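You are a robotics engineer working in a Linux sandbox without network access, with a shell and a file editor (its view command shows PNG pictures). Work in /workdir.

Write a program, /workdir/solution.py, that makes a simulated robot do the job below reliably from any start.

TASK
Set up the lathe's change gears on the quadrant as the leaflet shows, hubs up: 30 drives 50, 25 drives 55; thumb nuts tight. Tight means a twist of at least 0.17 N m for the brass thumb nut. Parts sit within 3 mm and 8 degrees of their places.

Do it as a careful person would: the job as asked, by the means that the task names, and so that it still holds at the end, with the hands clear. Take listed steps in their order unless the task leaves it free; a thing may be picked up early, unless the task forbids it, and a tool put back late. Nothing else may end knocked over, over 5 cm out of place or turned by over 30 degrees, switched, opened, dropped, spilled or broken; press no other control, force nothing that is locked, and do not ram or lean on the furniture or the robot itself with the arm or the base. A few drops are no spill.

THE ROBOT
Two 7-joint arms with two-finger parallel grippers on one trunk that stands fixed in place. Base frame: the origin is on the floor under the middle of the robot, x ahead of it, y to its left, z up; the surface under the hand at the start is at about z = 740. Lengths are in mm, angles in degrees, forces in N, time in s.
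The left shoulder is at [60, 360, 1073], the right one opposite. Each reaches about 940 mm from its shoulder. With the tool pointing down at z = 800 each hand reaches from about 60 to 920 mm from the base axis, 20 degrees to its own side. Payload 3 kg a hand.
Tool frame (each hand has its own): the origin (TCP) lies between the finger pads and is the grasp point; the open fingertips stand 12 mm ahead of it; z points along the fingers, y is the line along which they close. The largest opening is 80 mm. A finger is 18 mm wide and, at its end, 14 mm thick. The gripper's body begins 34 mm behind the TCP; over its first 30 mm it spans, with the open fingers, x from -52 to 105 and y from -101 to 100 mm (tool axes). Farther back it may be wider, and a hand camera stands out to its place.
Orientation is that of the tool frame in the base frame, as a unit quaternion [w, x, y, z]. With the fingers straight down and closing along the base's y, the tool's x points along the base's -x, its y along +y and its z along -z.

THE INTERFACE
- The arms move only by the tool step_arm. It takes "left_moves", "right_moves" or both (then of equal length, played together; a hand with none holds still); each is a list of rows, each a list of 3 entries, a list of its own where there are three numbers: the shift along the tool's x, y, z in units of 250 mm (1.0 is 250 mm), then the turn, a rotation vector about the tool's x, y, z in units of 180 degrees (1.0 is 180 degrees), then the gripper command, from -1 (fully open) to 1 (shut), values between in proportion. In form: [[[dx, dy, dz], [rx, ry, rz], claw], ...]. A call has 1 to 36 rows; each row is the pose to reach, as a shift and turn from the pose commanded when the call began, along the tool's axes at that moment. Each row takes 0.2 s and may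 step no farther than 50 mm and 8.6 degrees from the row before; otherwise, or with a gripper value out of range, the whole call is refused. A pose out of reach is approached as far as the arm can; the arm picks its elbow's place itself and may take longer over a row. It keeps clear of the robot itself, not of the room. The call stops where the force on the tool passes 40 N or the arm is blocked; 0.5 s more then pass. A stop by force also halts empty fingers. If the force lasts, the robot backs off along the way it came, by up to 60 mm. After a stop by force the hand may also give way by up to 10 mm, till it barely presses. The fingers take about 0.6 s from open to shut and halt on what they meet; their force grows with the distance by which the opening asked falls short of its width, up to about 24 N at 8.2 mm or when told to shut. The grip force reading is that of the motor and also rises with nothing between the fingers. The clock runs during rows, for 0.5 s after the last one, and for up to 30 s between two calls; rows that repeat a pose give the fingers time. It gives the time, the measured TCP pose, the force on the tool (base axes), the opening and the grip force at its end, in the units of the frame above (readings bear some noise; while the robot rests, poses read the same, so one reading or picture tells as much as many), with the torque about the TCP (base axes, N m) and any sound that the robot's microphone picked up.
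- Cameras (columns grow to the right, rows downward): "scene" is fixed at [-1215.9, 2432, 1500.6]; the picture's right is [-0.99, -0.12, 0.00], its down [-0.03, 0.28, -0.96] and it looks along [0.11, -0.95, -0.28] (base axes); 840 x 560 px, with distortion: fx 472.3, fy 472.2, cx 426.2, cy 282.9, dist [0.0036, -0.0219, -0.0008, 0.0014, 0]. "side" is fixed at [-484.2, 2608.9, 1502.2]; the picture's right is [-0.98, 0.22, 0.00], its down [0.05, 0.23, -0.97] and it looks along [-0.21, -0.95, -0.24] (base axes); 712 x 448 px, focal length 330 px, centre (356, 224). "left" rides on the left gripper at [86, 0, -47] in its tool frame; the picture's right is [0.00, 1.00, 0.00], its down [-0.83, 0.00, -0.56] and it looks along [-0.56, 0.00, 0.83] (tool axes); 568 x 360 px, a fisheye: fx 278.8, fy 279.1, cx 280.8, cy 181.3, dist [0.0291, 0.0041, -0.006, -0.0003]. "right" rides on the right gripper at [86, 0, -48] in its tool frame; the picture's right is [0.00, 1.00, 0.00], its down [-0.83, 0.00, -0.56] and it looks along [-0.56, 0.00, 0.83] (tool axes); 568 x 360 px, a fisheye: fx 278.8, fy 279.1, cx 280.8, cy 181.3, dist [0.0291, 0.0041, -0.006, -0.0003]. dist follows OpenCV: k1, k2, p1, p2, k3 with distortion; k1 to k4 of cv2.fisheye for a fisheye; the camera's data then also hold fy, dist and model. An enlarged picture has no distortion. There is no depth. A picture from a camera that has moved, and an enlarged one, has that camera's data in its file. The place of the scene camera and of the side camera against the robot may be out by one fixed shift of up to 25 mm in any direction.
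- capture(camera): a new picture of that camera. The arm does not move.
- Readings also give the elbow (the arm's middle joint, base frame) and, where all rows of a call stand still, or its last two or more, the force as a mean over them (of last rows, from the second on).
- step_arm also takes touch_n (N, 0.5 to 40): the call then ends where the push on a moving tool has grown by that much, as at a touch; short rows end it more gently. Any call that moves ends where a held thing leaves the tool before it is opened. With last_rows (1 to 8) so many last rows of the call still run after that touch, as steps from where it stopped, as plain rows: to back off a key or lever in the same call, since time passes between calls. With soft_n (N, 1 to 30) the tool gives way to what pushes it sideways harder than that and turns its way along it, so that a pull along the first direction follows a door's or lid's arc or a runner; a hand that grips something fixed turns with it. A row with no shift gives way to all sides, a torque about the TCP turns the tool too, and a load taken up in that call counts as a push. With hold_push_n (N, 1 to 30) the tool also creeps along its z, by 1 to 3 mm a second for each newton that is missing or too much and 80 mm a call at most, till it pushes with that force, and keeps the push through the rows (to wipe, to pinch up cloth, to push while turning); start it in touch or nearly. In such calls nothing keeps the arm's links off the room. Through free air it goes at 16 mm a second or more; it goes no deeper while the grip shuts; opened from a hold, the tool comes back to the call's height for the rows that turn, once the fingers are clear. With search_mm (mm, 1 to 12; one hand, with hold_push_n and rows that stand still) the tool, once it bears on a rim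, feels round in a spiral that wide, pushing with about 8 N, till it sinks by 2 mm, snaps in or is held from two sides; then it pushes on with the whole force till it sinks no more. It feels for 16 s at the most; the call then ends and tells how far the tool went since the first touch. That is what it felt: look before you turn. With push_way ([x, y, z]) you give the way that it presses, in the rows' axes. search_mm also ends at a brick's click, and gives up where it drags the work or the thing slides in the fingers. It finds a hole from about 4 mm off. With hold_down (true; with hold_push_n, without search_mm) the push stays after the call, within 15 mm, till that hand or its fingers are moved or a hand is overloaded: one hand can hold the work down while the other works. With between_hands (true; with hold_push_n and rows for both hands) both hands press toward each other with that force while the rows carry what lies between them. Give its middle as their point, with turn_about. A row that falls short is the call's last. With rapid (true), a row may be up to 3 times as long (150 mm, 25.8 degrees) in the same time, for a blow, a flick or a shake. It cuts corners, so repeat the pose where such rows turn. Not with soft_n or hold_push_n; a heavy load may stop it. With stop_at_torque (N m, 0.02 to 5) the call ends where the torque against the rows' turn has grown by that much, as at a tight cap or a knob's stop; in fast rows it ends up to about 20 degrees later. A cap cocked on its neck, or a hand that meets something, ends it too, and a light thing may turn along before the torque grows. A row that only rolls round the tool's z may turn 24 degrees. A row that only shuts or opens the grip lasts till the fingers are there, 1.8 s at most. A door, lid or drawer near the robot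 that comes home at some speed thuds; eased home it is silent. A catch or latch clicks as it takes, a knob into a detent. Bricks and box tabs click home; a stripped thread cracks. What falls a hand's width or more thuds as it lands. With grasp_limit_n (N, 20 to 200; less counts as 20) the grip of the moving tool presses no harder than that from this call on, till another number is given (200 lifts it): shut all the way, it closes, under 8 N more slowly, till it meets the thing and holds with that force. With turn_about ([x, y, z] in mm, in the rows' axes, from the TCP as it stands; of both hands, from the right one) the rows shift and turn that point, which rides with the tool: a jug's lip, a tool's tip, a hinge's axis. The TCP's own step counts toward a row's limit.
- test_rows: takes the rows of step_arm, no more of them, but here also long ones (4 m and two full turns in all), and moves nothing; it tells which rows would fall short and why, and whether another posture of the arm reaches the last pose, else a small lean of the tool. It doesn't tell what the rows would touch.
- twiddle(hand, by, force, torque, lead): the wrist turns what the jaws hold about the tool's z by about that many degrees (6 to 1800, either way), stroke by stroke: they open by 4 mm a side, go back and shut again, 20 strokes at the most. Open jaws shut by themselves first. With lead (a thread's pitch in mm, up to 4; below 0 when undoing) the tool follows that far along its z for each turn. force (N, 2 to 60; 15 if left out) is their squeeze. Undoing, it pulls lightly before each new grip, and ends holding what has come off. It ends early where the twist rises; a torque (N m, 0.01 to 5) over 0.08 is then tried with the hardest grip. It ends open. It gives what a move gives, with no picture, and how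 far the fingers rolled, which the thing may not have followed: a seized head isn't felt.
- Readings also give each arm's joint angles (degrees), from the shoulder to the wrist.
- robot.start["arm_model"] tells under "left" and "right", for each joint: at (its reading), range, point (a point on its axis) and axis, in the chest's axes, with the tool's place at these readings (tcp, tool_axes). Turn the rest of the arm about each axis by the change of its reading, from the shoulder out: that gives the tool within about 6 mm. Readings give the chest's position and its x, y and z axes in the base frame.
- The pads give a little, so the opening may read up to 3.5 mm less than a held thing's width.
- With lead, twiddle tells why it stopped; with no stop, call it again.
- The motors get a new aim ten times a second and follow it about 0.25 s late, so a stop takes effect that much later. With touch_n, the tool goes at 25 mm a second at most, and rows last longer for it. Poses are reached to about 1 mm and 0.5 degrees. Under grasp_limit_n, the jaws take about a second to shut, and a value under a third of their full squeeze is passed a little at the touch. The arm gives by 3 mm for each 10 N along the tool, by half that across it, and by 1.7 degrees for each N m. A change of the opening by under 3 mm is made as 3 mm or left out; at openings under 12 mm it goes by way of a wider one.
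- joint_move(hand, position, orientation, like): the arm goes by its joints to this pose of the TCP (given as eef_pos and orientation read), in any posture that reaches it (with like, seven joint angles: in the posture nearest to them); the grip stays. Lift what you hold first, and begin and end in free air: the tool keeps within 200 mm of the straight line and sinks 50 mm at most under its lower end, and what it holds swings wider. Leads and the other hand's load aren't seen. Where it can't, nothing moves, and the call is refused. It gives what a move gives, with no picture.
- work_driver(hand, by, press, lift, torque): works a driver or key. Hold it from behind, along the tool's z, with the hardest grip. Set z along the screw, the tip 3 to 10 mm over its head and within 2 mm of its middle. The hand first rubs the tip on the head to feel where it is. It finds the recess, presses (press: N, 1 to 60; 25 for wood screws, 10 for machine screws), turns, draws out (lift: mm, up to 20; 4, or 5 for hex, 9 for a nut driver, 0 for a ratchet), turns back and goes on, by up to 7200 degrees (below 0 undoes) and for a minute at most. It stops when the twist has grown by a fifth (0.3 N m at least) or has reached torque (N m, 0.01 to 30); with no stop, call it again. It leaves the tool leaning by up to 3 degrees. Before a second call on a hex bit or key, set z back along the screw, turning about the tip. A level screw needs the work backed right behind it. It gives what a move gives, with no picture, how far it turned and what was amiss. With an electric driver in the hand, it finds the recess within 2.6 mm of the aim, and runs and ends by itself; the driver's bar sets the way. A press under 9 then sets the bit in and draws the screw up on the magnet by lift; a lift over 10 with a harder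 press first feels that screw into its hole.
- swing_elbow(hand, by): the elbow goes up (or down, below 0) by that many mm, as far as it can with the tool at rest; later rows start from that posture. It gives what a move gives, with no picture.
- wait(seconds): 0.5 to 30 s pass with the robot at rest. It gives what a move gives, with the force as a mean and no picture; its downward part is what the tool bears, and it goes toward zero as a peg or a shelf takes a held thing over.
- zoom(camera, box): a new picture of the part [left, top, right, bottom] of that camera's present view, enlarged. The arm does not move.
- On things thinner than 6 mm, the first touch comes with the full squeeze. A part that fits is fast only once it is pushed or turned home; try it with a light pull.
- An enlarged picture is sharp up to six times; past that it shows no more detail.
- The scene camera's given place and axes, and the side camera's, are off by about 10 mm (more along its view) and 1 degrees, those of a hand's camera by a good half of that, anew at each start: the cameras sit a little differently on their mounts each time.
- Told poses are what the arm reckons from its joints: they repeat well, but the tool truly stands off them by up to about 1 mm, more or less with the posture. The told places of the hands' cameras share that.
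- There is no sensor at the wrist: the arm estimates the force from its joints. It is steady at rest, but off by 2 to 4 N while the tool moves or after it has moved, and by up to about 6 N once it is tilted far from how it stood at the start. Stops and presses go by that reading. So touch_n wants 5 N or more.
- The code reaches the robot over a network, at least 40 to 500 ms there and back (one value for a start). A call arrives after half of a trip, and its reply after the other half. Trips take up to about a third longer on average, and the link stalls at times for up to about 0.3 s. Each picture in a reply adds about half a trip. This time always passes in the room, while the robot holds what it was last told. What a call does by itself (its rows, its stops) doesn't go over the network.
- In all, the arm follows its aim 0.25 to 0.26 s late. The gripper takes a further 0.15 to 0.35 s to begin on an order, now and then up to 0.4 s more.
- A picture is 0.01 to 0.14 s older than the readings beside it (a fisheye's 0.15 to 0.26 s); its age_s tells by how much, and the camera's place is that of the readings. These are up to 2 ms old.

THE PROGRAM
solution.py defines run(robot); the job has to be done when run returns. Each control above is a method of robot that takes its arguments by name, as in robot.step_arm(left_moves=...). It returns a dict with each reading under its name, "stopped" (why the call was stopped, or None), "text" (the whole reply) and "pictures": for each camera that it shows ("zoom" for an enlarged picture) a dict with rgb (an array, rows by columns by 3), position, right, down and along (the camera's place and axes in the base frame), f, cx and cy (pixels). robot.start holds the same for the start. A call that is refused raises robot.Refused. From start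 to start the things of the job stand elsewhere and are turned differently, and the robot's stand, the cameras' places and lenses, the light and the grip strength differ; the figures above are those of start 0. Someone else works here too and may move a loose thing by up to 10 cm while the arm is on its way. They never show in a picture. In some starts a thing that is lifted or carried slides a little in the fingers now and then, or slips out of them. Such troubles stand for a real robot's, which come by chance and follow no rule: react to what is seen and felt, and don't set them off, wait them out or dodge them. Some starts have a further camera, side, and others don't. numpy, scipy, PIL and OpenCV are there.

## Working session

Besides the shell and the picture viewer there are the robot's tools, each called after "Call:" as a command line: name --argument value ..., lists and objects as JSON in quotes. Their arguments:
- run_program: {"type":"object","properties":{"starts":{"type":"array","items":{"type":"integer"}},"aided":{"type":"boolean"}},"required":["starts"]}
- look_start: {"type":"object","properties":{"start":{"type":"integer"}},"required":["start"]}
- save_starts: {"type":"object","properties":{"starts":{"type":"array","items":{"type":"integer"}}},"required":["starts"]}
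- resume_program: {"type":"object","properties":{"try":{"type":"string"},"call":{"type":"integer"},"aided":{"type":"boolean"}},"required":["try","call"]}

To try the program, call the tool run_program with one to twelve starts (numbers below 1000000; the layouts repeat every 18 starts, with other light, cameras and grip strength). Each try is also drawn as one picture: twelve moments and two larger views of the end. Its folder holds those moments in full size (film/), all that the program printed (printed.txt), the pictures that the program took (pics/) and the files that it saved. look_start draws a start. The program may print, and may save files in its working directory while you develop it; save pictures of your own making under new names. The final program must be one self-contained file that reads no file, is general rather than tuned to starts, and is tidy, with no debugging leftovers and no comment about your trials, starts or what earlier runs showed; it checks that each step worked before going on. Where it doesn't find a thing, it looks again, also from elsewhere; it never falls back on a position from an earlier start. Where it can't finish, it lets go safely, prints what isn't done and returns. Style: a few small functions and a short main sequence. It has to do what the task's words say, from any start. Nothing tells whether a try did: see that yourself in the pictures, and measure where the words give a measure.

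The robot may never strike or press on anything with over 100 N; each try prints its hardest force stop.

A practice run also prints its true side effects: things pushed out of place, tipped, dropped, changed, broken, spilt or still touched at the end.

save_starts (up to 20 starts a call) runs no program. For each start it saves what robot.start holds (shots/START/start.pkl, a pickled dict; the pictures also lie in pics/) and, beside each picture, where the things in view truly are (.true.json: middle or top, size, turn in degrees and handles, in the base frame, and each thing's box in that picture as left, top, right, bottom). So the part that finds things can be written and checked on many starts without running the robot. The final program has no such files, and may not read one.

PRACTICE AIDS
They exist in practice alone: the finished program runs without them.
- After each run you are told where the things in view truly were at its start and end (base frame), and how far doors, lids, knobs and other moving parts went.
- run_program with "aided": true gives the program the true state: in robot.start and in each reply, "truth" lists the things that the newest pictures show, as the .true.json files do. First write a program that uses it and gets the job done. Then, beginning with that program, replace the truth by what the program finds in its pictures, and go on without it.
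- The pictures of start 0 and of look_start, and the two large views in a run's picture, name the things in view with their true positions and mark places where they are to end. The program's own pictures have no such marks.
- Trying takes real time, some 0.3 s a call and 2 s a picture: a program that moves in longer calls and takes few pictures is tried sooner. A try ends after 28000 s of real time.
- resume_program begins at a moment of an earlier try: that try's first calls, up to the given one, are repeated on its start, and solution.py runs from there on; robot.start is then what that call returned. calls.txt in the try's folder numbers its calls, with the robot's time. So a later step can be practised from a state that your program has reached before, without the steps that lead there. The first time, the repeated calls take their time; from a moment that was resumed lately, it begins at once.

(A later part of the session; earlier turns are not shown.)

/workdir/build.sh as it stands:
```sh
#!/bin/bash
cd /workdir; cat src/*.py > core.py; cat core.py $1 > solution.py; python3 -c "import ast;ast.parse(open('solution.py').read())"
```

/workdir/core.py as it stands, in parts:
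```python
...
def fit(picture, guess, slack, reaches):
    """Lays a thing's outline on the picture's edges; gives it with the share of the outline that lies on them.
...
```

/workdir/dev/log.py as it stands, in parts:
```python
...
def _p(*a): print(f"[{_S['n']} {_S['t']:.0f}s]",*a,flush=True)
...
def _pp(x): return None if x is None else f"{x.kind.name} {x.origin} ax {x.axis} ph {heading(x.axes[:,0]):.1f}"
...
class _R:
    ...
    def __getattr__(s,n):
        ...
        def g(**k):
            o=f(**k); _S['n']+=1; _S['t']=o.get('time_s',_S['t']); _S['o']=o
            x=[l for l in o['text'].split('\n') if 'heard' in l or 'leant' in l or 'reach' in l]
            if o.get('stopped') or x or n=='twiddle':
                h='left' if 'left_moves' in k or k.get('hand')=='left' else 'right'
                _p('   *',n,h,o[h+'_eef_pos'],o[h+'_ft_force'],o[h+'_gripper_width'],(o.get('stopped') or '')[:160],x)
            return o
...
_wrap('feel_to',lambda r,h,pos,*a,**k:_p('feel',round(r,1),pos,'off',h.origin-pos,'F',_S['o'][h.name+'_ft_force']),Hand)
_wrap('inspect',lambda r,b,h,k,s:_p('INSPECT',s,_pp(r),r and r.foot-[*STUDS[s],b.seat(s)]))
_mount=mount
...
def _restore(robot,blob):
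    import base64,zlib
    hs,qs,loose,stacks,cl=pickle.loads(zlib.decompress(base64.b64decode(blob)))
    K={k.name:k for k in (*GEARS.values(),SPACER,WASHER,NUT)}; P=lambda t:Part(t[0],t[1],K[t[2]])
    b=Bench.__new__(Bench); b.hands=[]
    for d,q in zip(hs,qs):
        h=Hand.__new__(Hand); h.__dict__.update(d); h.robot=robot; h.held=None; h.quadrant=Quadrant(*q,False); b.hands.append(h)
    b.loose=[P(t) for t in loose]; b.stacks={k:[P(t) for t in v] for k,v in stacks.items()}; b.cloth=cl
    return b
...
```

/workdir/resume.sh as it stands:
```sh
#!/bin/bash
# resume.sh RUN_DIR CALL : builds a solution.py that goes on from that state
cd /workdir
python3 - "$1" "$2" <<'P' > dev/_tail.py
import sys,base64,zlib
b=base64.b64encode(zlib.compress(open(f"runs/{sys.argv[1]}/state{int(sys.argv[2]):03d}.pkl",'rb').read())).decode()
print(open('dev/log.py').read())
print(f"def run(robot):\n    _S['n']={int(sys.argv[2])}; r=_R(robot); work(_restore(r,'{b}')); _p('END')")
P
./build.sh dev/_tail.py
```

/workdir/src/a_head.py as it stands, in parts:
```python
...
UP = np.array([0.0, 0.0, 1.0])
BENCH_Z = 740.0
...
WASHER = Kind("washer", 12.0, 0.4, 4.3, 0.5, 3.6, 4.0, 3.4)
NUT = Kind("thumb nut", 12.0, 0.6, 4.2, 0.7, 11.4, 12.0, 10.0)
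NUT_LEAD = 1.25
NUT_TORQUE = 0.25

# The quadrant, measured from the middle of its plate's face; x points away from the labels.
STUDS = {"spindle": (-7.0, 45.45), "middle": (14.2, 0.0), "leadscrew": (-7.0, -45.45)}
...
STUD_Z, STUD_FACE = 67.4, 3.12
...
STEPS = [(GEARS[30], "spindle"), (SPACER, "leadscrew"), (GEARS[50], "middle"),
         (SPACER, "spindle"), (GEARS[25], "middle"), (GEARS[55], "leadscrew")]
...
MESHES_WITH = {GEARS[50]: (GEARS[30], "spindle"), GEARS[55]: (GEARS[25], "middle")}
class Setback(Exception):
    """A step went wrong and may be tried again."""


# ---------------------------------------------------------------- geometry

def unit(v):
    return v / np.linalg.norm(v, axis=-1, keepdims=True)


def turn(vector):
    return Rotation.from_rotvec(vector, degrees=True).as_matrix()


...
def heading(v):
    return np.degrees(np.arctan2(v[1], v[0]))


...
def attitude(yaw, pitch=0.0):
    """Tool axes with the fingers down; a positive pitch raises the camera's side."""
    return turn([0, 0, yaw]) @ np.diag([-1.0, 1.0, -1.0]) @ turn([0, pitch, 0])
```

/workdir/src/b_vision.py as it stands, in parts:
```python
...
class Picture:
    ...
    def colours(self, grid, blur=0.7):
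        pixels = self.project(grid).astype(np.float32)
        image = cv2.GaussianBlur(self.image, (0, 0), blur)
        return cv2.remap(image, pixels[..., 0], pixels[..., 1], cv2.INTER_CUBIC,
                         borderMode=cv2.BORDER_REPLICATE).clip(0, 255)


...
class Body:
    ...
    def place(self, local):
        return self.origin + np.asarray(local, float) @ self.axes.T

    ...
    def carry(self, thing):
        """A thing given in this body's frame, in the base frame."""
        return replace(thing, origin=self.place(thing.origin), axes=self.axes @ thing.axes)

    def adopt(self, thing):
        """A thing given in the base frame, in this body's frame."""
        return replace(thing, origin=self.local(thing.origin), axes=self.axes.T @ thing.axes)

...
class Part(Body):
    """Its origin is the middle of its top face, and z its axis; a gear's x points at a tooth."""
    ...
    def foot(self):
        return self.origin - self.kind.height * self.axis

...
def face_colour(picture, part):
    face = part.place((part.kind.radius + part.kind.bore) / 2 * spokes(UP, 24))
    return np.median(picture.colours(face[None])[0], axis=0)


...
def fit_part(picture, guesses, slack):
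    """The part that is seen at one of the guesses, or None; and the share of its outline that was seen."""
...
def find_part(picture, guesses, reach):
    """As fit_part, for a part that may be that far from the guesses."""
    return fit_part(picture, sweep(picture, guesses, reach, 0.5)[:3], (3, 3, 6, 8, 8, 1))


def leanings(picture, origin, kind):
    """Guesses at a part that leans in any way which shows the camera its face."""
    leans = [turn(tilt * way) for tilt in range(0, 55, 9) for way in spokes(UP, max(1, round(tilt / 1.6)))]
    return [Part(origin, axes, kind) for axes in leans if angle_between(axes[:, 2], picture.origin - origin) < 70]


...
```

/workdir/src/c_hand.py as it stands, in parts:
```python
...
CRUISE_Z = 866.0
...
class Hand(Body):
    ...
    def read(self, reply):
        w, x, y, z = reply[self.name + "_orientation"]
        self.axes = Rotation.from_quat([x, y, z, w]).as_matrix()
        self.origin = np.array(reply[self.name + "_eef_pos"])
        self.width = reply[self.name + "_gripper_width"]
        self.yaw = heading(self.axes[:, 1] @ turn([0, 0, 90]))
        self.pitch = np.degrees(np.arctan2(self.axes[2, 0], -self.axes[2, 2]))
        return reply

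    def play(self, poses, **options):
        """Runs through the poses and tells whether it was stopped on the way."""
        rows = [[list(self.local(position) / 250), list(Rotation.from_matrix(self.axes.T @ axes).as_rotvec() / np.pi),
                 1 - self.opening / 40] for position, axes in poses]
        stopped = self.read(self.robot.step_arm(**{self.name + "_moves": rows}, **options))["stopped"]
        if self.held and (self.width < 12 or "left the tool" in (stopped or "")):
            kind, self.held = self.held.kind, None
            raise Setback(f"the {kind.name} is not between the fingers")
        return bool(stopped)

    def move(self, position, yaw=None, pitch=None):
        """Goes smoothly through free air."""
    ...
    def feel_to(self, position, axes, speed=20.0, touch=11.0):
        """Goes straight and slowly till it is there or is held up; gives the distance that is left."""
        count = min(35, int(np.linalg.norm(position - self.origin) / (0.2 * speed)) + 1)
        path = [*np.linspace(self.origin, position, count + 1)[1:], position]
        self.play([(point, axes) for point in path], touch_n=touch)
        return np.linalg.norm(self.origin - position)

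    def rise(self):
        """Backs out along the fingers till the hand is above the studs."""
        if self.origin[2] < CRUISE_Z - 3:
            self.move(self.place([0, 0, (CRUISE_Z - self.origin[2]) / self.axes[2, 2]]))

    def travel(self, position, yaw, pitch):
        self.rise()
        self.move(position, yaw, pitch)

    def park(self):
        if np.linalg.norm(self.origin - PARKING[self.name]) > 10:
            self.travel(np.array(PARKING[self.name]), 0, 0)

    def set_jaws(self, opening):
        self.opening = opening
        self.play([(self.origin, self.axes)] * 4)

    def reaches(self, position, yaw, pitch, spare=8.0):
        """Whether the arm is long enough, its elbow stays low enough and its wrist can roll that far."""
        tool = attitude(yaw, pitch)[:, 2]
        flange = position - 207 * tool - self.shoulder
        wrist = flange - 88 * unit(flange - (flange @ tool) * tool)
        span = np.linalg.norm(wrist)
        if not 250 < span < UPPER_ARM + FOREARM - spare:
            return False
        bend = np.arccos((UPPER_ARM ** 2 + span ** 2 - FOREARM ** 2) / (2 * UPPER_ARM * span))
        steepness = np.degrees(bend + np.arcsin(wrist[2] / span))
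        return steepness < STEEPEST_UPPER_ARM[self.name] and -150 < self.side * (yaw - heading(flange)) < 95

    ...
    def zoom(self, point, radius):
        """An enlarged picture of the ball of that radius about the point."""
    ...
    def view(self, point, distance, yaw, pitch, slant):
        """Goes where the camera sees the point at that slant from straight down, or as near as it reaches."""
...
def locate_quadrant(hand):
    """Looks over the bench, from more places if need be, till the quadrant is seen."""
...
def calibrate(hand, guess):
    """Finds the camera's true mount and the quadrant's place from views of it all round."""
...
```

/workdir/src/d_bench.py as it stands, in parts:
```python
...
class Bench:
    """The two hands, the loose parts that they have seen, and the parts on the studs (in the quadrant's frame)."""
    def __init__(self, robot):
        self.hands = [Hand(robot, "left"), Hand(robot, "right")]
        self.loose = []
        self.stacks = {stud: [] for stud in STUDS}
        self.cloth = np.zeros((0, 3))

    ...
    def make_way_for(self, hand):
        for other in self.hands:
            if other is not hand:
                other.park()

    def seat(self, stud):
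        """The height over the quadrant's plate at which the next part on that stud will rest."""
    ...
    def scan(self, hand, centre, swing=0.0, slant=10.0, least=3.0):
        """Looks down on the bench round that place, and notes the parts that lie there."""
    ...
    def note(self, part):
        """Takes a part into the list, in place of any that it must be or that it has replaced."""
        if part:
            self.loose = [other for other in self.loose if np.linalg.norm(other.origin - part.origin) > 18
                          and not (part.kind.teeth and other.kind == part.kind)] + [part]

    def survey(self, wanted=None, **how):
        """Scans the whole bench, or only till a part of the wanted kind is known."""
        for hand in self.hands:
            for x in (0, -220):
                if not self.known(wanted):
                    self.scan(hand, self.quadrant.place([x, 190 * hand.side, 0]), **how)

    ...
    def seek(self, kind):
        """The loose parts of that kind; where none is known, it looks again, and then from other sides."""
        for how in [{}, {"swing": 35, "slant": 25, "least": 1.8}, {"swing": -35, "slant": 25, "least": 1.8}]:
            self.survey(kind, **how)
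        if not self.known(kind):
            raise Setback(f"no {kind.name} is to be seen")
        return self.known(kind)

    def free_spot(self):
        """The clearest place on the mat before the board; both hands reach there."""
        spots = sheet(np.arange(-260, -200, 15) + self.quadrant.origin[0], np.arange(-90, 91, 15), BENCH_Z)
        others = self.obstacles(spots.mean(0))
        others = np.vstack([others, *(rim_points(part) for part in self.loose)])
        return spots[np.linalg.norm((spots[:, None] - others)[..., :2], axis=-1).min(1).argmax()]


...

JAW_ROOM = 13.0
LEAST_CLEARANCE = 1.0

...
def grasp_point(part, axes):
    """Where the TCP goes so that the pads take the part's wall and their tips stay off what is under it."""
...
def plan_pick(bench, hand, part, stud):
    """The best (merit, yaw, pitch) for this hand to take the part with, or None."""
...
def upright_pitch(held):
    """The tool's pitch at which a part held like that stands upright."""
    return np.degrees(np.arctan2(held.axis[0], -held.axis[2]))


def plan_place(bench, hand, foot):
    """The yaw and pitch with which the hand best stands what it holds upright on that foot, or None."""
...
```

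```bash
cd /workdir
python3 - <<'E'
p='src/a_head.py'; s=open(p).read()
s=s.replace('''NUT_LEAD = 1.25
NUT_TORQUE = 0.25
''','''NUT_LEAD = 1.25
SNUG, TIGHT, HARD = 0.1, 0.19, 0.27
''')
s=s.replace('''    """A step went wrong and may be tried again."""
''','''    """A step went wrong and may be tried again."""


class Lost(Setback):
    """A part is not where it should be, but can't be far from the given place."""

    def __init__(self, message, place):
        super().__init__(message)
        self.place = place
''')
open(p,'w').write(s)
p='src/c_hand.py'; s=open(p).read()
s=s.replace('''        self.yaw = heading(self.axes[:, 1] @ turn([0, 0, 90]))
''','''        wound = heading(self.origin - self.shoulder) + self.side * reply[self.name + "_joint angles"][6]
        self.yaw = wound + (heading(self.axes[:, 1]) - 90 - wound + 180) % 360 - 180
''')
s=s.replace('''            raise Setback(f"the {kind.name} is not between the fingers")''','''            raise Lost(f"the {kind.name} is not between the fingers", self.origin)''')
s=s.replace('''    def reaches(self''','''    def twist(self, by, torque, **options):
        """Turns what is between the jaws clockwise, and tells whether the twist rose to that torque."""
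        stopped = self.read(self.robot.twiddle(hand=self.name, by=by, torque=torque, **options))["stopped"]
        return "torque asked for" in (stopped or "")

    def reaches(self''')
open(p,'w').write(s)
p='src/d_bench.py'; s=open(p).read()
s=s.replace('''        self.loose = []
''','''        self.busy = self.hands[0]
        self.loose = []
''')
s=s.replace('''                other.park()
''','''                other.park()
        self.busy = hand
''')
open(p,'w').write(s)
E
cat > src/e_job.py <<'E'
# ---------------------------------------------------------------- taking and putting down

def sight_part(hand, part):
    """The part as the camera now sees it, near where it was."""
    picture = hand.zoom(part.origin, part.kind.outer + 12)
    seen, _ = find_part(picture, leanings(picture, part.origin, part.kind), 10)
    if not seen or seen.kind != part.kind:
        raise Lost(f"the {part.kind.name} is no longer where it lay", part.origin)
    return seen


def straddle(hand, part, yaw, pitch):
    """Brings the open fingers down beside the part's wall."""
    axes = attitude(yaw, pitch)
    position = grasp_point(part, axes)
    hand.opening = 2 * part.kind.radius + JAW_ROOM
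    hand.travel(position + axes[:, 2] * max(CRUISE_Z - position[2], 30) / axes[2, 2], yaw, pitch)
    hand.move(position - 24 * axes[:, 2], yaw, pitch)
    if hand.feel_to(position, axes) > 2.5 and hand.feel_to(position, axes) > 2.5:
        raise Lost(f"the fingers met something beside the {part.kind.name}", part.origin)


def pick(bench, parts, stud):
    """Takes the handiest of these parts, with the hand that suits it best, and gives that hand."""
    kind = parts[0].kind
    options = [(plan_pick(bench, hand, part, stud), hand, part) for part in parts for hand in bench.hands]
    options = [option for option in options if option[0]]
    if not options:
        bench.forget(parts)
        raise Setback(f"no hand gets at the {kind.name}")
    (_, yaw, pitch), hand, part = max(options, key=lambda option: option[0])
    bench.make_way_for(hand)
    bench.forget([part])
    hand.opening = 2 * kind.radius + JAW_ROOM
    hand.view(part.origin, 165, yaw, pitch, 33 - pitch)
    part = sight_part(hand, part)
    _, yaw, pitch = plan_pick(bench, hand, part, stud) or (0, yaw, pitch)
    straddle(hand, part, yaw, pitch)
    hand.held = hand.adopt(part)
    hand.set_jaws(0.0)
    if abs(hand.width + PAD_GIVE - 2 * kind.radius) > 2.5:
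        let_go(hand)
        raise Lost(f"the fingers did not close on the {kind.name}'s wall", part.origin)
    hand.rise()
    return hand


def check_hold(hand):
    """Sees how the part now sits between the fingers."""
    kind = hand.held.kind
    held = hand.carry(hand.held)
    picture = hand.zoom(held.origin, kind.outer + 7)
    sight = unit(held.origin - picture.origin)
    guesses = [replace(held, origin=held.origin + depth * sight, axes=turn(lean * hand.axes[:, 1]) @ held.axes)
               for depth in (0, -4, 4) for lean in range(-15, 16, 5)]
    seen, _ = find_part(picture, guesses, 8)
    if not seen or seen.kind != kind:
        raise Setback(f"the {kind.name} is not to be seen in the hand")
    hand.held = hand.adopt(seen)


def bring_over(hand, foot, height, yaw, pitch):
    """Holds the part with its foot that high over the given place."""
    hand.move(foot + height * UP - attitude(yaw, pitch) @ hand.held.foot, yaw, pitch)


def let_go(hand):
    kind, hand.held = hand.held.kind, None
    hand.set_jaws(2 * kind.radius + JAW_ROOM)
    hand.rise()


def set_aside(bench, hand):
    """Stands the held part on the mat, where either hand can take it squarely."""
    spot = bench.free_spot()
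    yaw, pitch = plan_place(bench, hand, spot) or (0, 0)
    bring_over(hand, spot, CRUISE_Z - BENCH_Z - 15, yaw, 0)
    bring_over(hand, spot, 15, yaw, pitch)
    axes = attitude(yaw, pitch)
    hand.feel_to(spot - UP - axes @ hand.held.foot, axes, speed=10, touch=7)
    bench.note(hand.carry(hand.held))
    let_go(hand)


# ---------------------------------------------------------------- the work at the studs

def mesh_turn(bench, hand, stud, axes, miss):
    """The least turn that brings the held gear's teeth over the gaps of its mate, or that part of a pitch beside."""
    if hand.held.kind not in MESHES_WITH:
        return 0.0
    mate_kind, mate_stud = MESHES_WITH[hand.held.kind]
    mate = hand.quadrant.carry(next(part for part in bench.stacks[mate_stud] if part.kind == mate_kind))
    line = heading(hand.quadrant.stud(stud) - hand.quadrant.stud(mate_stud))
    teeth = hand.held.kind.teeth
    mate_phase = (heading(mate.axes[:, 0]) - line) * mate_kind.teeth / 360
    own_phase = (heading(axes @ hand.held.axes[:, 0]) - line - 180) * teeth / 360
    return ((miss - mate_phase - own_phase) % 1 - 0.5) * 360 / teeth


def sight_quadrant(hand):
    """The quadrant as the camera sees it from here, which takes out this posture's error."""
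    picture = hand.zoom(hand.quadrant.place([-25, 0, 10]), 90)
    seen, share = fit(picture, hand.quadrant, (1, 1, 0.5, 0.01, 0.01, 0.2), (2, 1.2, 0.7, 0.5))
    return seen if share > 0.4 else hand.quadrant


def lower_onto(bench, hand, stud, yaw):
    """Lowers the held part over the stud down to its seat; a nut, to the start of the thread."""
    kind = hand.held.kind
    for miss in (0, 1 / 3, -1 / 3):
        bring_over(hand, hand.quadrant.stud(stud), 20, yaw, 0)
        quadrant = sight_quadrant(hand)
        check_hold(hand)
        pitch = upright_pitch(hand.held)
        meshed = yaw + mesh_turn(bench, hand, stud, attitude(yaw, pitch), miss)
        axes = attitude(meshed, pitch)
        bring_over(hand, quadrant.stud(stud), 4, meshed, pitch)
        above = hand.origin
        seat = quadrant.stud(stud, STUD_Z - 6 if kind == NUT else bench.seat(stud)) - axes @ hand.held.foot
        if any(hand.feel_to(seat, axes, speed=8 if kind == NUT else 20) < 3.5 for _ in range(2)):
            return
        hand.move(above)
    raise Setback(f"the {kind.name} does not go down the {stud} stud")


def tighten(hand):
    """Runs the nut between the jaws down its thread and turns it tight; tells whether that was felt."""
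    hand.held, hand.opening = None, 2 * NUT.radius + JAW_ROOM
    tight = False
    for _ in range(6):
        if hand.twist(1100, SNUG, lead=NUT_LEAD) and (hand.twist(120, HARD) or hand.twist(60, TIGHT)):
            tight = True
            break
    hand.rise()
    return tight


def inspect(bench, hand, kind, stud):
    """The part of that kind that is seen on the stud, on top of its stack or caught above it; or None."""
    expected = hand.quadrant.stud(stud, bench.seat(stud) + kind.height)
    guesses = [Part(expected + rise * UP, np.eye(3), kind) for rise in range(0, 14, 2)]
    for yaw in (0, 40 * hand.side):
        hand.view(expected, 165, yaw, 0, 35)
        picture = hand.zoom(expected + 4 * UP, kind.outer + 14)
        part, _ = fit_part(picture, guesses, (0.3, 0.3, 2, 0.5, 0.5, 1))
        if part and part.kind == kind:
            steel = picture.colours(hand.quadrant.stud(stud)[None, None], 3).sum()
            if kind != WASHER or face_colour(picture, part).sum() < 0.7 * steel:
                return part
    return None


def put_on(bench, parts, stud):
    """Brings one of these parts to the stud; tells whether it was left there as it should be."""
    kind = parts[0].kind
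    hand = pick(bench, parts, stud)
    check_hold(hand)
    plan = plan_place(bench, hand, hand.quadrant.stud(stud, bench.seat(stud)))
    if not plan or abs(plan[1]) > (3 if kind == NUT else 15):
        set_aside(bench, hand)
        return False
    lower_onto(bench, hand, stud, plan[0])
    if kind == NUT:
        return tighten(hand)
    let_go(hand)
    return True


def recover(bench, trouble):
    """Frees the busy hand, and looks round for a part that has gone astray."""
    hand = bench.busy
    hand.rise()
    if hand.held:
        set_aside(bench, hand)
    if isinstance(trouble, Lost):
        bench.scan(hand, trouble.place)


def mount(bench, kind, stud):
    """Does one step of the leaflet, trying again where something goes wrong."""
    trouble = on_stud = None
    for _ in range(8):
        try:
            if trouble:
                recover(bench, trouble)
                trouble, done = None, False
            elif on_stud and kind == NUT:
                straddle(bench.busy, on_stud, 0, 0)
                done = tighten(bench.busy)
            else:
                done = put_on(bench, [on_stud] if on_stud else bench.seek(kind), stud)
            on_stud = inspect(bench, bench.busy, kind, stud)
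        except Setback as setback:
            print(setback)
            trouble = setback
            continue
        if on_stud and (done or kind != NUT):
            part = bench.busy.quadrant.adopt(on_stud)
            if abs(part.foot[2] - bench.seat(stud) - 0.5) < 2.5:
                bench.stacks[stud].append(part)
                return
    raise Setback(f"the {kind.name} could not be set on the {stud} stud")


def prepare(bench):
    left, right = bench.hands
    right.move(np.array([680.0, -200.0, 900.0]), 0, 0)
    bench.make_way_for(left)
    calibrate(left, locate_quadrant(left))
    bench.make_way_for(right)
    calibrate(right, replace(left.quadrant, bare=True))
    bench.survey()


def work(bench):
    try:
        for kind, stud in STEPS[sum(map(len, bench.stacks.values())):]:
            mount(bench, kind, stud)
    except Setback as trouble:
        print(trouble)
    bench.make_way_for(None)


def run(robot):
    bench = Bench(robot)
    prepare(bench)
    work(bench)
E
python3 - <<'E'
p='/workdir/src/d_bench.py'; s=open(p).read()
s=s.replace('''    def survey(self''','''    def forget(self, parts):
        self.loose = [part for part in self.loose if part not in parts]

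    def survey(self''')
s=s.replace("JAW_ROOM = 13.0","JAW_ROOM = 13.0\nPAD_GIVE = 1.2")
open(p,'w').write(s)
p='/workdir/dev/log.py'; s=open(p).read()
s=s.replace("_p('INSPECT',s,_pp(r),r and r.foot-[*STUDS[s],b.seat(s)])","_p('INSPECT',s,k.name,r and h.quadrant.adopt(r).foot-[*STUDS[s],b.seat(s)])")
s=s.replace("""(o.get('stopped') or '')[:160],x)""","""(o.get('stopped') or '')[:90],x,*([k,o.get('fingers rolled')] if n=='twiddle' else []))""")
s=s.replace("b.loose=[P(t)","b.busy=b.hands[0]; b.loose=[P(t)")
open(p,'w').write(s)
E
./build.sh dev/log.py
```

```text
(no output)
```

Call:
run_program --starts '[1,3,5,6]'

```text
start 1: the program ran to its end; ended at 1033 s after 275 calls; force stops 0; side effects: none; picture: runs/022_start1/film.png
truly, at the start (base frame, mm): twenty five tooth gear middle [641.0, -118.0, 757.0], turned 103.0 degrees; thirty tooth gear middle [724.0, 206.0, 757.0], turned 178.0 degrees; fifty tooth gear middle [565.0, 337.0, 757.0], turned 132.0 degrees; fifty five tooth gear middle [778.0, -246.0, 757.0], turned 39.0 degrees; bronze spacer middle [777.0, 119.0, 757.0], turned -100.0 degrees; bronze spacer middle [764.0, 295.0, 757.0], turned 165.0 degrees; black stud washer middle [585.0, 260.0, 759.0], turned -90.0 degrees; black stud washer middle [585.0, 200.0, 759.0], turned -90.0 degrees; black stud washer middle [585.0, 140.0, 759.0], turned -90.0 degrees; brass thumb nut middle [499.0, 14.0, 746.0], turned 17.0 degrees; brass thumb nut middle [500.0, -46.0, 746.0], turned 113.0 degrees; brass thumb nut middle [599.0, 67.0, 755.0], turned 32.0 degrees; gear quadrant middle [690.0, 55.0, 790.0], turned -90.0 degrees; gear kit board middle [670.0, 55.0, 751.0], turned -90.0 degrees; yellow duster middle [678.0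, 525.0, 766.0], its own corners [[654.0, 479.0, 741.0], [568.0, 539.0, 744.0], [713.0, 518.0, 810.0], [729.0, 438.0, 747.0]], 19% lying open; forty tooth gear middle [645.0, -195.0, 757.0], turned -90.0 degrees
truly, at the end (base frame, mm): twenty five tooth gear middle [703.0, 55.0, 806.0], turned 143.0 degrees; thirty tooth gear middle [682.0, 101.0, 789.0], turned 174.0 degrees; fifty tooth gear middle [704.0, 55.0, 789.0], turned 84.0 degrees; fifty five tooth gear middle [683.0, 9.0, 806.0], turned 43.0 degrees; bronze spacer middle [682.0, 100.0, 806.0], turned -88.0 degrees; bronze spacer middle [682.0, 9.0, 789.0], turned 169.0 degrees; black stud washer middle [682.0, 9.0, 817.0], turned -85.0 degrees; black stud washer middle [703.0, 55.0, 817.0], turned -74.0 degrees; black stud washer middle [683.0, 100.0, 817.0], turned -134.0 degrees; brass thumb nut middle [682.0, 100.0, 825.0], turned -17.0 degrees; brass thumb nut middle [704.0, 55.0, 825.0], turned 79.0 degrees; brass thumb nut middle [682.0, 9.0, 825.0], turned 39.0 degrees; forty tooth gear middle [645.0, -195.0, 757.0], turned -90.0 degrees; yellow duster middle [678.0, 525.0, 766.0], its own corners [[654.0, 479.0, 741.0], [568.0, 539.0, 744.0], [713.0, 518.0, 810.0], [729.0, 438.0, 747.0]], 19% lying open; gear quadrant middle [690.0, 55.0, 790.0], turned -90.0 degrees; gear leaflet middle [931.0, 39.0, 873.0], turned -91.0 degrees
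36.0  [] {'hand': 'right', 'by': 1100, 'torque': 0.1, 'lead': 1.25} 970.0
[247 742s]    * twiddle right [703.7, 56.2, 836.4] [-1.4, 0.5, 0.4] 37.1  [] {'hand': 'right', 'by': 1100, 'torque': 0.1, 'lead': 1.25} 900.0
[248 778s]    * twiddle right [703.5, 55.4, 836.4] [-0.7, 0.2, -0.5] 35.7 the twist at the wrist rose to the torque asked for [] {'hand': 'right', 'by': 1100, 'torque': 0.1, 'lead': 1.25} 260.0
[249 788s]    * twiddle right [703.8, 55.0, 836.6] [-0.9, 0.9, 2.1] 36.0  [] {'hand': 'right', 'by': 120, 'torque': 0.27} 120.0
[250 808s]    * twiddle right [703.4, 55.5, 836.9] [-1.5, 0.3, 1.6] 36.0 the twist at the wrist rose to the torque asked for [] {'hand': 'right', 'by': 60, 'torque': 0.19} 19.0
[253 811s]   fit thumb nut [703.92  55.05 832.56] ax [-0. -0.  1.] ph -0.0 0.84
[253 811s] INSPECT middle thumb nut [-0.14 -0.13  1.46]
[253 811s] == STEP thumb nut leadscrew
[256 820s]   fit thumb nut [599.25  67.58 762.12] ax [-0. -0.  1.] ph -0.0 0.86
[259 825s] feel 0.6 [599.25  67.58 764.55] off [-0.35  0.52  0.05] F [-2.0, 0.6, 0.8]
[261 829s] picked left yaw -28 pitch 0 w 23.1 thumb nut [-0.55 -0.29  2.48] ax [-0. -0. -1.] ph 152.0
[262 829s]   fit thumb nut [600.26  68.05 863.02] ax [ 0.   -0.01  1.  ] ph -0.0 0.91
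[262 829s] hold thumb nut [-0.62  0.26  2.78] ax [-0.   -0.01 -1.  ] ph 152.0 w 23.1
[262 829s] plan_place (0, np.float64(-0.15269021378565403))
[264 832s] sight [-1.39 -0.34  0.22] 0.47
[265 832s]   fit thumb nut [682.73   9.82 863.28] ax [ 0.   -0.01  1.  ] ph 28.2 0.89
[265 832s] hold thumb nut [-0.72  0.23  2.83] ax [-0.   -0.01 -1.  ] ph 152.0 w 23.1
[267 836s] feel 2.6 [681.03   9.31 840.09] off [0.77 0.19 2.51] F [-4.2, 2.9, 6.0]
[268 898s]    * twiddle left [682.9, 9.6, 838.0] [-1.5, -0.1, 0.4] 36.4  [] {'hand': 'left', 'by': 1100, 'torque': 0.1, 'lead': 1.25} 960.0
[269 968s]    * twiddle left [682.7, 9.8, 833.1] [-1.2, 1.8, 1.0] 36.4  [] {'hand': 'left', 'by': 1100, 'torque': 0.1, 'lead': 1.25} 900.0
[270 1006s]    * twiddle left [682.5, 9.0, 831.7] [-0.9, 0.6, 0.5] 37.1 the twist at the wrist rose to the torque asked for [] {'hand': 'left', 'by': 1100, 'torque': 0.1, 'lead': 1.25} 302.0
[271 1020s]    * twiddle left [683.3, 9.8, 831.7] [-1.1, 1.2, 0.9] 36.0 the twist at the wrist rose to the torque asked for [] {'hand': 'left', 'by': 120, 'torque': 0.27} 18.0
[274 1028s]   fit thumb nut [682.87   9.73 832.04] ax [-0.01 -0.    1.  ] ph 0.0 0.88
[274 1028s] INSPECT leadscrew thumb nut [ 0.22 -0.32  1.19]
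[275 1033s] END cpu 45

start 3: the program ran to its end; ended at 1184 s after 317 calls; force stops 0; side effects: none; picture: runs/022_start3/film.png
truly, at the start (base frame, mm): twenty five tooth gear middle [776.0, -124.0, 757.0], turned -70.0 degrees; thirty tooth gear middle [529.0, 204.0, 756.0], turned -91.0 degrees; fifty tooth gear middle [734.0, 274.0, 757.0], turned 143.0 degrees; fifty five tooth gear middle [740.0, -195.0, 757.0], turned -90.0 degrees; bronze spacer middle [689.0, 198.0, 757.0], turned -36.0 degrees; bronze spacer middle [629.0, 345.0, 757.0], turned -117.0 degrees; black stud washer middle [585.0, 260.0, 759.0], turned -90.0 degrees; black stud washer middle [585.0, 200.0, 759.0], turned -90.0 degrees; black stud washer middle [585.0, 140.0, 759.0], turned -90.0 degrees; brass thumb nut middle [470.0, 45.0, 746.0], turned -22.0 degrees; brass thumb nut middle [557.0, -131.0, 755.0], turned 19.0 degrees; brass thumb nut middle [525.0, 110.0, 751.0], turned -50.0 degrees; forty tooth gear middle [645.0, -195.0, 757.0], turned -90.0 degrees; gear quadrant middle [690.0, 55.0, 790.0], turned -90.0 degrees; gear kit board middle [670.0, 55.0, 751.0], turned -90.0 degrees; yellow duster middle [678.0, 525.0, 766.0], its own corners [[653.0, 480.0, 741.0], [568.0, 539.0, 744.0], [713.0, 518.0, 810.0], [729.0, 438.0, 747.0]], 19% lying open
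truly, at the end (base frame, mm): twenty five tooth gear middle [704.0, 55.0, 806.0], turned -89.0 degrees; thirty tooth gear middle [683.0, 101.0, 789.0], turned -91.0 degrees; fifty tooth gear middle [704.0, 55.0, 789.0], turned 98.0 degrees; fifty five tooth gear middle [683.0, 10.0, 806.0], turned -95.0 degrees; bronze spacer middle [683.0, 10.0, 789.0], turned -4.0 degrees; bronze spacer middle [683.0, 101.0, 806.0], turned -117.0 degrees; black stud washer middle [682.0, 10.0, 817.0], turned -78.0 degrees; black stud washer middle [704.0, 56.0, 817.0], turned -111.0 degrees; black stud washer middle [683.0, 101.0, 817.0], turned -135.0 degrees; brass thumb nut middle [683.0, 101.0, 825.0], turned -70.0 degrees; brass thumb nut middle [704.0, 55.0, 825.0], turned 12.0 degrees; brass thumb nut middle [683.0, 10.0, 825.0], turned -84.0 degrees; forty tooth gear middle [645.0, -195.0, 757.0], turned -90.0 degrees; yellow duster middle [678.0, 525.0, 766.0], its own corners [[653.0, 480.0, 741.0], [568.0, 539.0, 744.0], [713.0, 518.0, 810.0], [729.0, 438.0, 747.0]], 19% lying open; polishing board middle [830.0, -195.0, 524.0], turned -90.0 degrees; gear quadrant middle [690.0, 55.0, 790.0], turned -90.0 degrees
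8 756.2 ] ax [-0.46 -0.01  0.89] ph -0.7 0.88
[283 935s] feel 1.1 [521.05 110.56 759.11] off [ 0.25 -0.86  0.59] F [2.4, 1.3, -0.1]
[285 939s] picked left yaw 0 pitch -21 w 22.6 thumb nut [0.08 0.88 3.72] ax [ 0.11 -0.01 -0.99] ph -179.6
[286 939s]   fit thumb nut [482.04 110.2  862.28] ax [-0.46 -0.01  0.89] ph -0.7 0.87
[286 939s] hold thumb nut [-0.12 -0.09  4.03] ax [ 0.11 -0.01 -0.99] ph -179.7 w 22.6
[286 939s] plan_place (0, np.float64(6.299162510370743))
[286 939s] plan_place (0, np.float64(6.299162510370743))
[289 949s]    * step_arm left [429.6, -90.3, 755.5] [1.6, 0.6, 2.0] 22.6 stopped in row 10 (left hand): the force on the tool changed by as much as was asked; the  []
[289 949s] feel 1.0 [430.41 -89.99 755.01] off [-0.81 -0.31  0.49] F [1.6, 0.6, 2.0]
[293 956s]   fit None 0.0
[295 960s]   fit None 0.0
[295 960s] INSPECT leadscrew thumb nut None
[298 969s]   fit thumb nut [427.9  -90.18 752.3 ] ax [-0.01 -0.01  1.  ] ph -0.0 0.86
[301 975s] feel 0.6 [427.89 -90.21 754.81] off [0.61 0.01 0.19] F [-1.3, -1.2, 0.8]
[303 979s] picked right yaw 36 pitch 0 w 22.9 thumb nut [0.46 0.35 2.7 ] ax [ 0.01  0.   -1.  ] ph -143.8
[304 979s]   fit thumb nut [427.96 -90.67 863.34] ax [-0.    0.01  1.  ] ph 0.0 0.93
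[304 979s] hold thumb nut [ 0.42 -0.01  2.87] ax [ 0.  0. -1.] ph -143.8 w 22.9
[304 979s] plan_place (0, np.float64(0.11258774643058801))
[306 984s] sight [ 0.15 -0.09  0.04] -0.09
[307 984s]   fit thumb nut [683.23   9.99 861.73] ax [-0.01 -0.    1.  ] ph -36.0 0.91
[307 984s] hold thumb nut [ 0.28 -0.02  2.97] ax [ 0.  0. -1.] ph -143.8 w 22.9
[309 989s] feel 2.9 [683.26  10.07 839.43] off [-0.16 -0.07  2.87] F [-3.6, -1.2, 4.0]
[310 1059s]    * twiddle right [682.7, 9.4, 838.0] [-1.5, -0.2, -0.7] 35.9  [] {'hand': 'right', 'by': 1100, 'torque': 0.1, 'lead': 1.25} 990.0
[311 1127s]    * twiddle right [682.7, 9.7, 834.4] [-0.6, 0.3, -0.8] 35.9  [] {'hand': 'right', 'by': 1100, 'torque': 0.1, 'lead': 1.25} 900.0
[312 1162s]    * twiddle right [682.8, 10.1, 833.6] [-1.4, -0.8, 0.2] 35.9 the twist at the wrist rose to the torque asked for [] {'hand': 'right', 'by': 1100, 'torque': 0.1, 'lead': 1.25} 251.0
[313 1175s]    * twiddle right [682.9, 10.0, 833.6] [-0.3, -0.5, 0.2] 35.9 the twist at the wrist rose to the torque asked for [] {'hand': 'right', 'by': 120, 'torque': 0.27} 2.0
[316 1180s]   fit thumb nut [682.88   9.98 831.6 ] ax [-0.01 -0.    1.  ] ph -0.0 0.83
[316 1180s] INSPECT leadscrew thumb nut [ 0.06 -0.09  1.38]
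[317 1184s] END cpu 49

start 5: the program ran to its end; ended at 1226 s after 328 calls; force stops 0; side effects: none; picture: runs/022_start5/film.png
truly, at the start (base frame, mm): twenty five tooth gear middle [718.0, -132.0, 757.0], turned -62.0 degrees; thirty tooth gear middle [667.0, 355.0, 757.0], turned 151.0 degrees; fifty tooth gear middle [823.0, 330.0, 757.0], turned -155.0 degrees; fifty five tooth gear middle [808.0, -235.0, 757.0], turned 115.0 degrees; bronze spacer middle [825.0, 160.0, 757.0], turned 137.0 degrees; bronze spacer middle [823.0, 109.0, 757.0], turned 173.0 degrees; black stud washer middle [635.0, 260.0, 759.0], turned -90.0 degrees; black stud washer middle [635.0, 200.0, 759.0], turned -90.0 degrees; black stud washer middle [635.0, 140.0, 759.0], turned -90.0 degrees; brass thumb nut middle [596.0, 97.0, 755.0], turned 170.0 degrees; brass thumb nut middle [571.0, -112.0, 746.0], turned 108.0 degrees; brass thumb nut middle [545.0, 22.0, 746.0], turned 65.0 degrees; forty tooth gear middle [695.0, -195.0, 757.0], turned -90.0 degrees; gear quadrant middle [740.0, 55.0, 790.0], turned -90.0 degrees; gear kit board middle [720.0, 55.0, 751.0], turned -90.0 degrees
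truly, at the end (base frame, mm): twenty five tooth gear middle [754.0, 55.0, 806.0], turned -37.0 degrees; thirty tooth gear middle [733.0, 100.0, 789.0], turned 151.0 degrees; fifty tooth gear middle [754.0, 55.0, 789.0], turned 154.0 degrees; fifty five tooth gear middle [733.0, 9.0, 806.0], turned 111.0 degrees; bronze spacer middle [732.0, 9.0, 789.0], turned 145.0 degrees; bronze spacer middle [733.0, 101.0, 806.0], turned -167.0 degrees; black stud washer middle [733.0, 10.0, 817.0], turned -82.0 degrees; black stud washer middle [733.0, 100.0, 817.0], turned -74.0 degrees; black stud washer middle [754.0, 55.0, 817.0], turned -71.0 degrees; brass thumb nut middle [733.0, 9.0, 825.0], turned 77.0 degrees; brass thumb nut middle [754.0, 55.0, 825.0], turned 108.0 degrees; brass thumb nut middle [733.0, 100.0, 825.0], turned 100.0 degrees; forty tooth gear middle [695.0, -195.0, 757.0], turned -90.0 degrees; yellow duster middle [728.0, 525.0, 766.0], its own corners [[704.0, 479.0, 741.0], [618.0, 539.0, 744.0], [763.0, 518.0, 810.0], [779.0, 438.0, 747.0]], 19% lying open; gear quadrant middle [740.0, 55.0, 790.0], turned -90.0 degrees; gear kit board middle [720.0, 55.0, 751.0], turned -90.0 degrees
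0.01  1.  ] ph 0.1
[290 947s]   id [628.62 191.12 760.  ] None
[292 953s]   fit None 0.0
[294 957s]   fit None 0.0
[294 957s] INSPECT leadscrew thumb nut None
[296 964s]   fit None 0.0
the thumb nut is no longer where it lay
[299 970s]   id [596.95  96.82 760.  ] thumb nut [596.49  96.32 761.97] ax [-0.02  0.01  1.  ] ph 0.0
[300 970s]   id [631.45 248.32 760.  ] None
[301 970s]   id [629.95 189.82 760.  ] None
[302 970s]   id [635.95 138.82 760.  ] None
[304 980s]   fit None 0.0
[306 984s]   fit None 0.0
[306 984s] INSPECT leadscrew thumb nut None
[308 991s]   fit thumb nut [596.2   96.33 761.02] ax [ 0.   -0.02  1.  ] ph 0.0 0.87
[311 997s] feel 0.5 [596.21  96.27 763.61] off [-0.51 -0.07  0.09] F [0.7, -0.5, 0.3]
[313 1002s] picked right yaw 92 pitch 0 w 22.6 thumb nut [-0.11 -0.51  2.68] ax [ 0.02  0.   -1.  ] ph -87.7
[314 1002s]   fit thumb nut [596.1   95.26 864.41] ax [-0.01  0.01  1.  ] ph -0.0 0.92
[314 1002s] hold thumb nut [ 0.64 -0.07  1.79] ax [-0.01  0.01 -1.  ] ph -87.7 w 22.6
[314 1002s] plan_place (0, np.float64(-0.34019388076974905))
[316 1008s] sight [ 0.16 -0.16 -0.25] -0.02
[317 1008s]   fit thumb nut [732.5    8.7  863.09] ax [0.01 0.   1.  ] ph -92.2 0.89
[317 1008s] hold thumb nut [ 0.6  -0.1   1.81] ax [-0.01  0.01 -1.  ] ph -87.7 w 22.6
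[319 1013s]    * step_arm right [733.3, 8.6, 841.6] [-1.0, -0.4, -0.3] 22.6 stopped in row 8 (right hand): the force on the tool changed by as much as was asked; the  []
[319 1013s] feel 2.8 [733.55   8.59 838.82] off [-0.25  0.01  2.78] F [-1.0, -0.4, -0.3]
[320 1081s]    * twiddle right [733.1, 8.6, 839.8] [-0.4, -2.0, 0.9] 35.8  [] {'hand': 'right', 'by': 1100, 'torque': 0.1, 'lead': 1.25} 980.0
[321 1150s]    * twiddle right [733.3, 8.2, 838.2] [-0.7, -2.0, -0.5] 35.7  [] {'hand': 'right', 'by': 1100, 'torque': 0.1, 'lead': 1.25} 900.0
[322 1186s]    * twiddle right [733.3, 8.6, 838.0] [0.3, -1.1, -0.8] 35.5 the twist at the wrist rose to the torque asked for [] {'hand': 'right', 'by': 1100, 'torque': 0.1, 'lead': 1.25} 261.0
[323 1196s]    * twiddle right [733.6, 8.1, 838.3] [1.5, -2.3, -0.1] 35.7  [] {'hand': 'right', 'by': 120, 'torque': 0.27} 120.0
[324 1218s]    * twiddle right [733.1, 8.6, 838.2] [-0.4, 0.4, -0.3] 35.7 the twist at the wrist rose to the torque asked for [] {'hand': 'right', 'by': 60, 'torque': 0.19} 29.0
[327 1221s]   fit thumb nut [733.     8.08 832.23] ax [-0.01  0.    1.  ] ph 0.0 0.85
[327 1221s] INSPECT leadscrew thumb nut [ 0.28 -0.52  1.17]
[328 1226s] END cpu 63

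start 6: the program ran to its end; ended at 1196 s after 303 calls; force stops 0; side effects: none; picture: runs/022_start6/film.png
truly, at the start (base frame, mm): twenty five tooth gear middle [757.0, -82.0, 757.0], turned -175.0 degrees; thirty tooth gear middle [626.0, 328.0, 757.0], turned 92.0 degrees; fifty tooth gear middle [749.0, 347.0, 757.0], turned 72.0 degrees; fifty five tooth gear middle [732.0, -222.0, 757.0], turned -85.0 degrees; bronze spacer middle [502.0, 171.0, 748.0], turned 124.0 degrees; bronze spacer middle [679.0, 237.0, 757.0], turned -113.0 degrees; black stud washer middle [585.0, 260.0, 759.0], turned -90.0 degrees; black stud washer middle [585.0, 200.0, 759.0], turned -90.0 degrees; black stud washer middle [585.0, 140.0, 759.0], turned -90.0 degrees; brass thumb nut middle [504.0, -197.0, 746.0], turned 94.0 degrees; brass thumb nut middle [524.0, -133.0, 750.0], turned -101.0 degrees; brass thumb nut middle [563.0, 79.0, 755.0], turned 124.0 degrees; gear quadrant middle [690.0, 55.0, 790.0], turned -90.0 degrees; gear kit board middle [670.0, 55.0, 751.0], turned -90.0 degrees; gear leaflet middle [920.0, 55.0, 873.0], turned -90.0 degrees; forty tooth gear middle [645.0, -195.0, 757.0], turned -90.0 degrees
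truly, at the end (base frame, mm): twenty five tooth gear middle [704.0, 55.0, 806.0], turned -163.0 degrees; thirty tooth gear middle [683.0, 100.0, 789.0], turned 96.0 degrees; fifty tooth gear middle [704.0, 55.0, 789.0], turned 23.0 degrees; fifty five tooth gear middle [683.0, 9.0, 806.0], turned -87.0 degrees; bronze spacer middle [683.0, 101.0, 806.0], turned 147.0 degrees; bronze spacer middle [682.0, 9.0, 789.0], turned -101.0 degrees; black stud washer middle [682.0, 9.0, 817.0], turned -78.0 degrees; black stud washer middle [704.0, 55.0, 817.0], turned -75.0 degrees; black stud washer middle [682.0, 101.0, 817.0], turned -136.0 degrees; brass thumb nut middle [683.0, 100.0, 825.0], turned 71.0 degrees; brass thumb nut middle [683.0, 9.0, 825.0], turned -141.0 degrees; brass thumb nut middle [704.0, 55.0, 825.0], turned 139.0 degrees; forty tooth gear middle [645.0, -195.0, 757.0], turned -90.0 degrees; yellow duster middle [678.0, 525.0, 766.0], its own corners [[653.0, 480.0, 741.0], [568.0, 539.0, 744.0], [713.0, 518.0, 810.0], [729.0, 438.0, 747.0]], 19% lying open; gear quadrant middle [690.0, 55.0, 790.0], turned -90.0 degrees
icked right yaw 0 pitch -19 w 22.8 thumb nut [0.08 0.35 2.77] ax [ 0.11 -0.   -0.99] ph -179.5
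[272 944s]   fit thumb nut [ 483.99 -133.51  863.45] ax [-0.42 -0.01  0.91] ph -0.3 0.92
[272 944s] hold thumb nut [-0.45 -0.12  2.96] ax [ 0.1 -0.  -1. ] ph -179.6 w 22.8
[272 944s] plan_place (0, np.float64(5.684637439213641))
[272 944s] plan_place (0, np.float64(5.684637439213641))
[275 951s]    * step_arm right [430.6, -90.1, 754.1] [-0.3, -0.4, 0.1] 22.8 stopped in row 9 (right hand): the force on the tool changed by as much as was asked; the  []
[275 951s] feel 0.7 [429.95 -89.93 753.99] off [ 0.65 -0.17  0.11] F [-0.3, -0.4, 0.1]
[279 958s]   fit None 0.0
[281 961s]   fit None 0.0
[281 961s] INSPECT leadscrew thumb nut None
[283 966s]   fit thumb nut [430.43 -89.73 751.26] ax [-0.01 -0.01  1.  ] ph -0.1 0.86
[286 971s] feel 0.7 [430.41 -89.76 753.81] off [0.59 0.36 0.09] F [-0.3, -0.7, 0.1]
[288 975s] picked right yaw 36 pitch 0 w 22.8 thumb nut [0.66 0.07 2.64] ax [ 0.01 -0.   -1.  ] ph -143.9
[289 975s]   fit thumb nut [429.92 -90.29 863.8 ] ax [-0.    0.01  1.  ] ph -0.1 0.89
[289 975s] hold thumb nut [ 1.16 -0.11  2.21] ax [ 0.    0.01 -1.  ] ph -143.9 w 22.8
[289 975s] plan_place (0, np.float64(0.007641497804700344))
[291 980s] sight [-0.32 -0.79  0.12] -0.1
[292 980s]   fit thumb nut [682.49   9.21 861.97] ax [-0.01  0.01  1.  ] ph -36.0 0.87
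[292 980s] hold thumb nut [ 1.02 -0.09  2.32] ax [ 0.01  0.01 -1.  ] ph -143.9 w 22.8
[294 984s] feel 2.5 [683.09   9.41 838.21] off [0.41 0.09 2.49] F [-2.2, -1.4, 2.9]
[295 1043s]    * twiddle right [682.4, 9.1, 839.2] [-0.2, 0.1, -1.9] 36.0  [] {'hand': 'right', 'by': 1100, 'torque': 0.1, 'lead': 1.25} 810.0
[296 1110s]    * twiddle right [682.4, 9.0, 836.6] [-0.3, -0.6, -1.4] 36.0  [] {'hand': 'right', 'by': 1100, 'torque': 0.1, 'lead': 1.25} 900.0
[297 1158s]    * twiddle right [682.5, 9.9, 834.9] [-1.2, -0.3, -1.2] 36.0 the twist at the wrist rose to the torque asked for [] {'hand': 'right', 'by': 1100, 'torque': 0.1, 'lead': 1.25} 441.0
[298 1168s]    * twiddle right [682.6, 8.7, 835.1] [-1.4, -1.4, -1.4] 36.0  [] {'hand': 'right', 'by': 120, 'torque': 0.27} 120.0
[299 1188s]    * twiddle right [682.6, 9.0, 835.2] [0.3, -0.2, -0.8] 36.0 the twist at the wrist rose to the torque asked for [] {'hand': 'right', 'by': 60, 'torque': 0.19} 30.0
[302 1192s]   fit thumb nut [682.67   9.46 831.09] ax [-0.01  0.    1.  ] ph 0.0 0.84
[302 1192s] INSPECT leadscrew thumb nut [ 0.35 -0.57  1.52]
[303 1196s] END cpu 46
```

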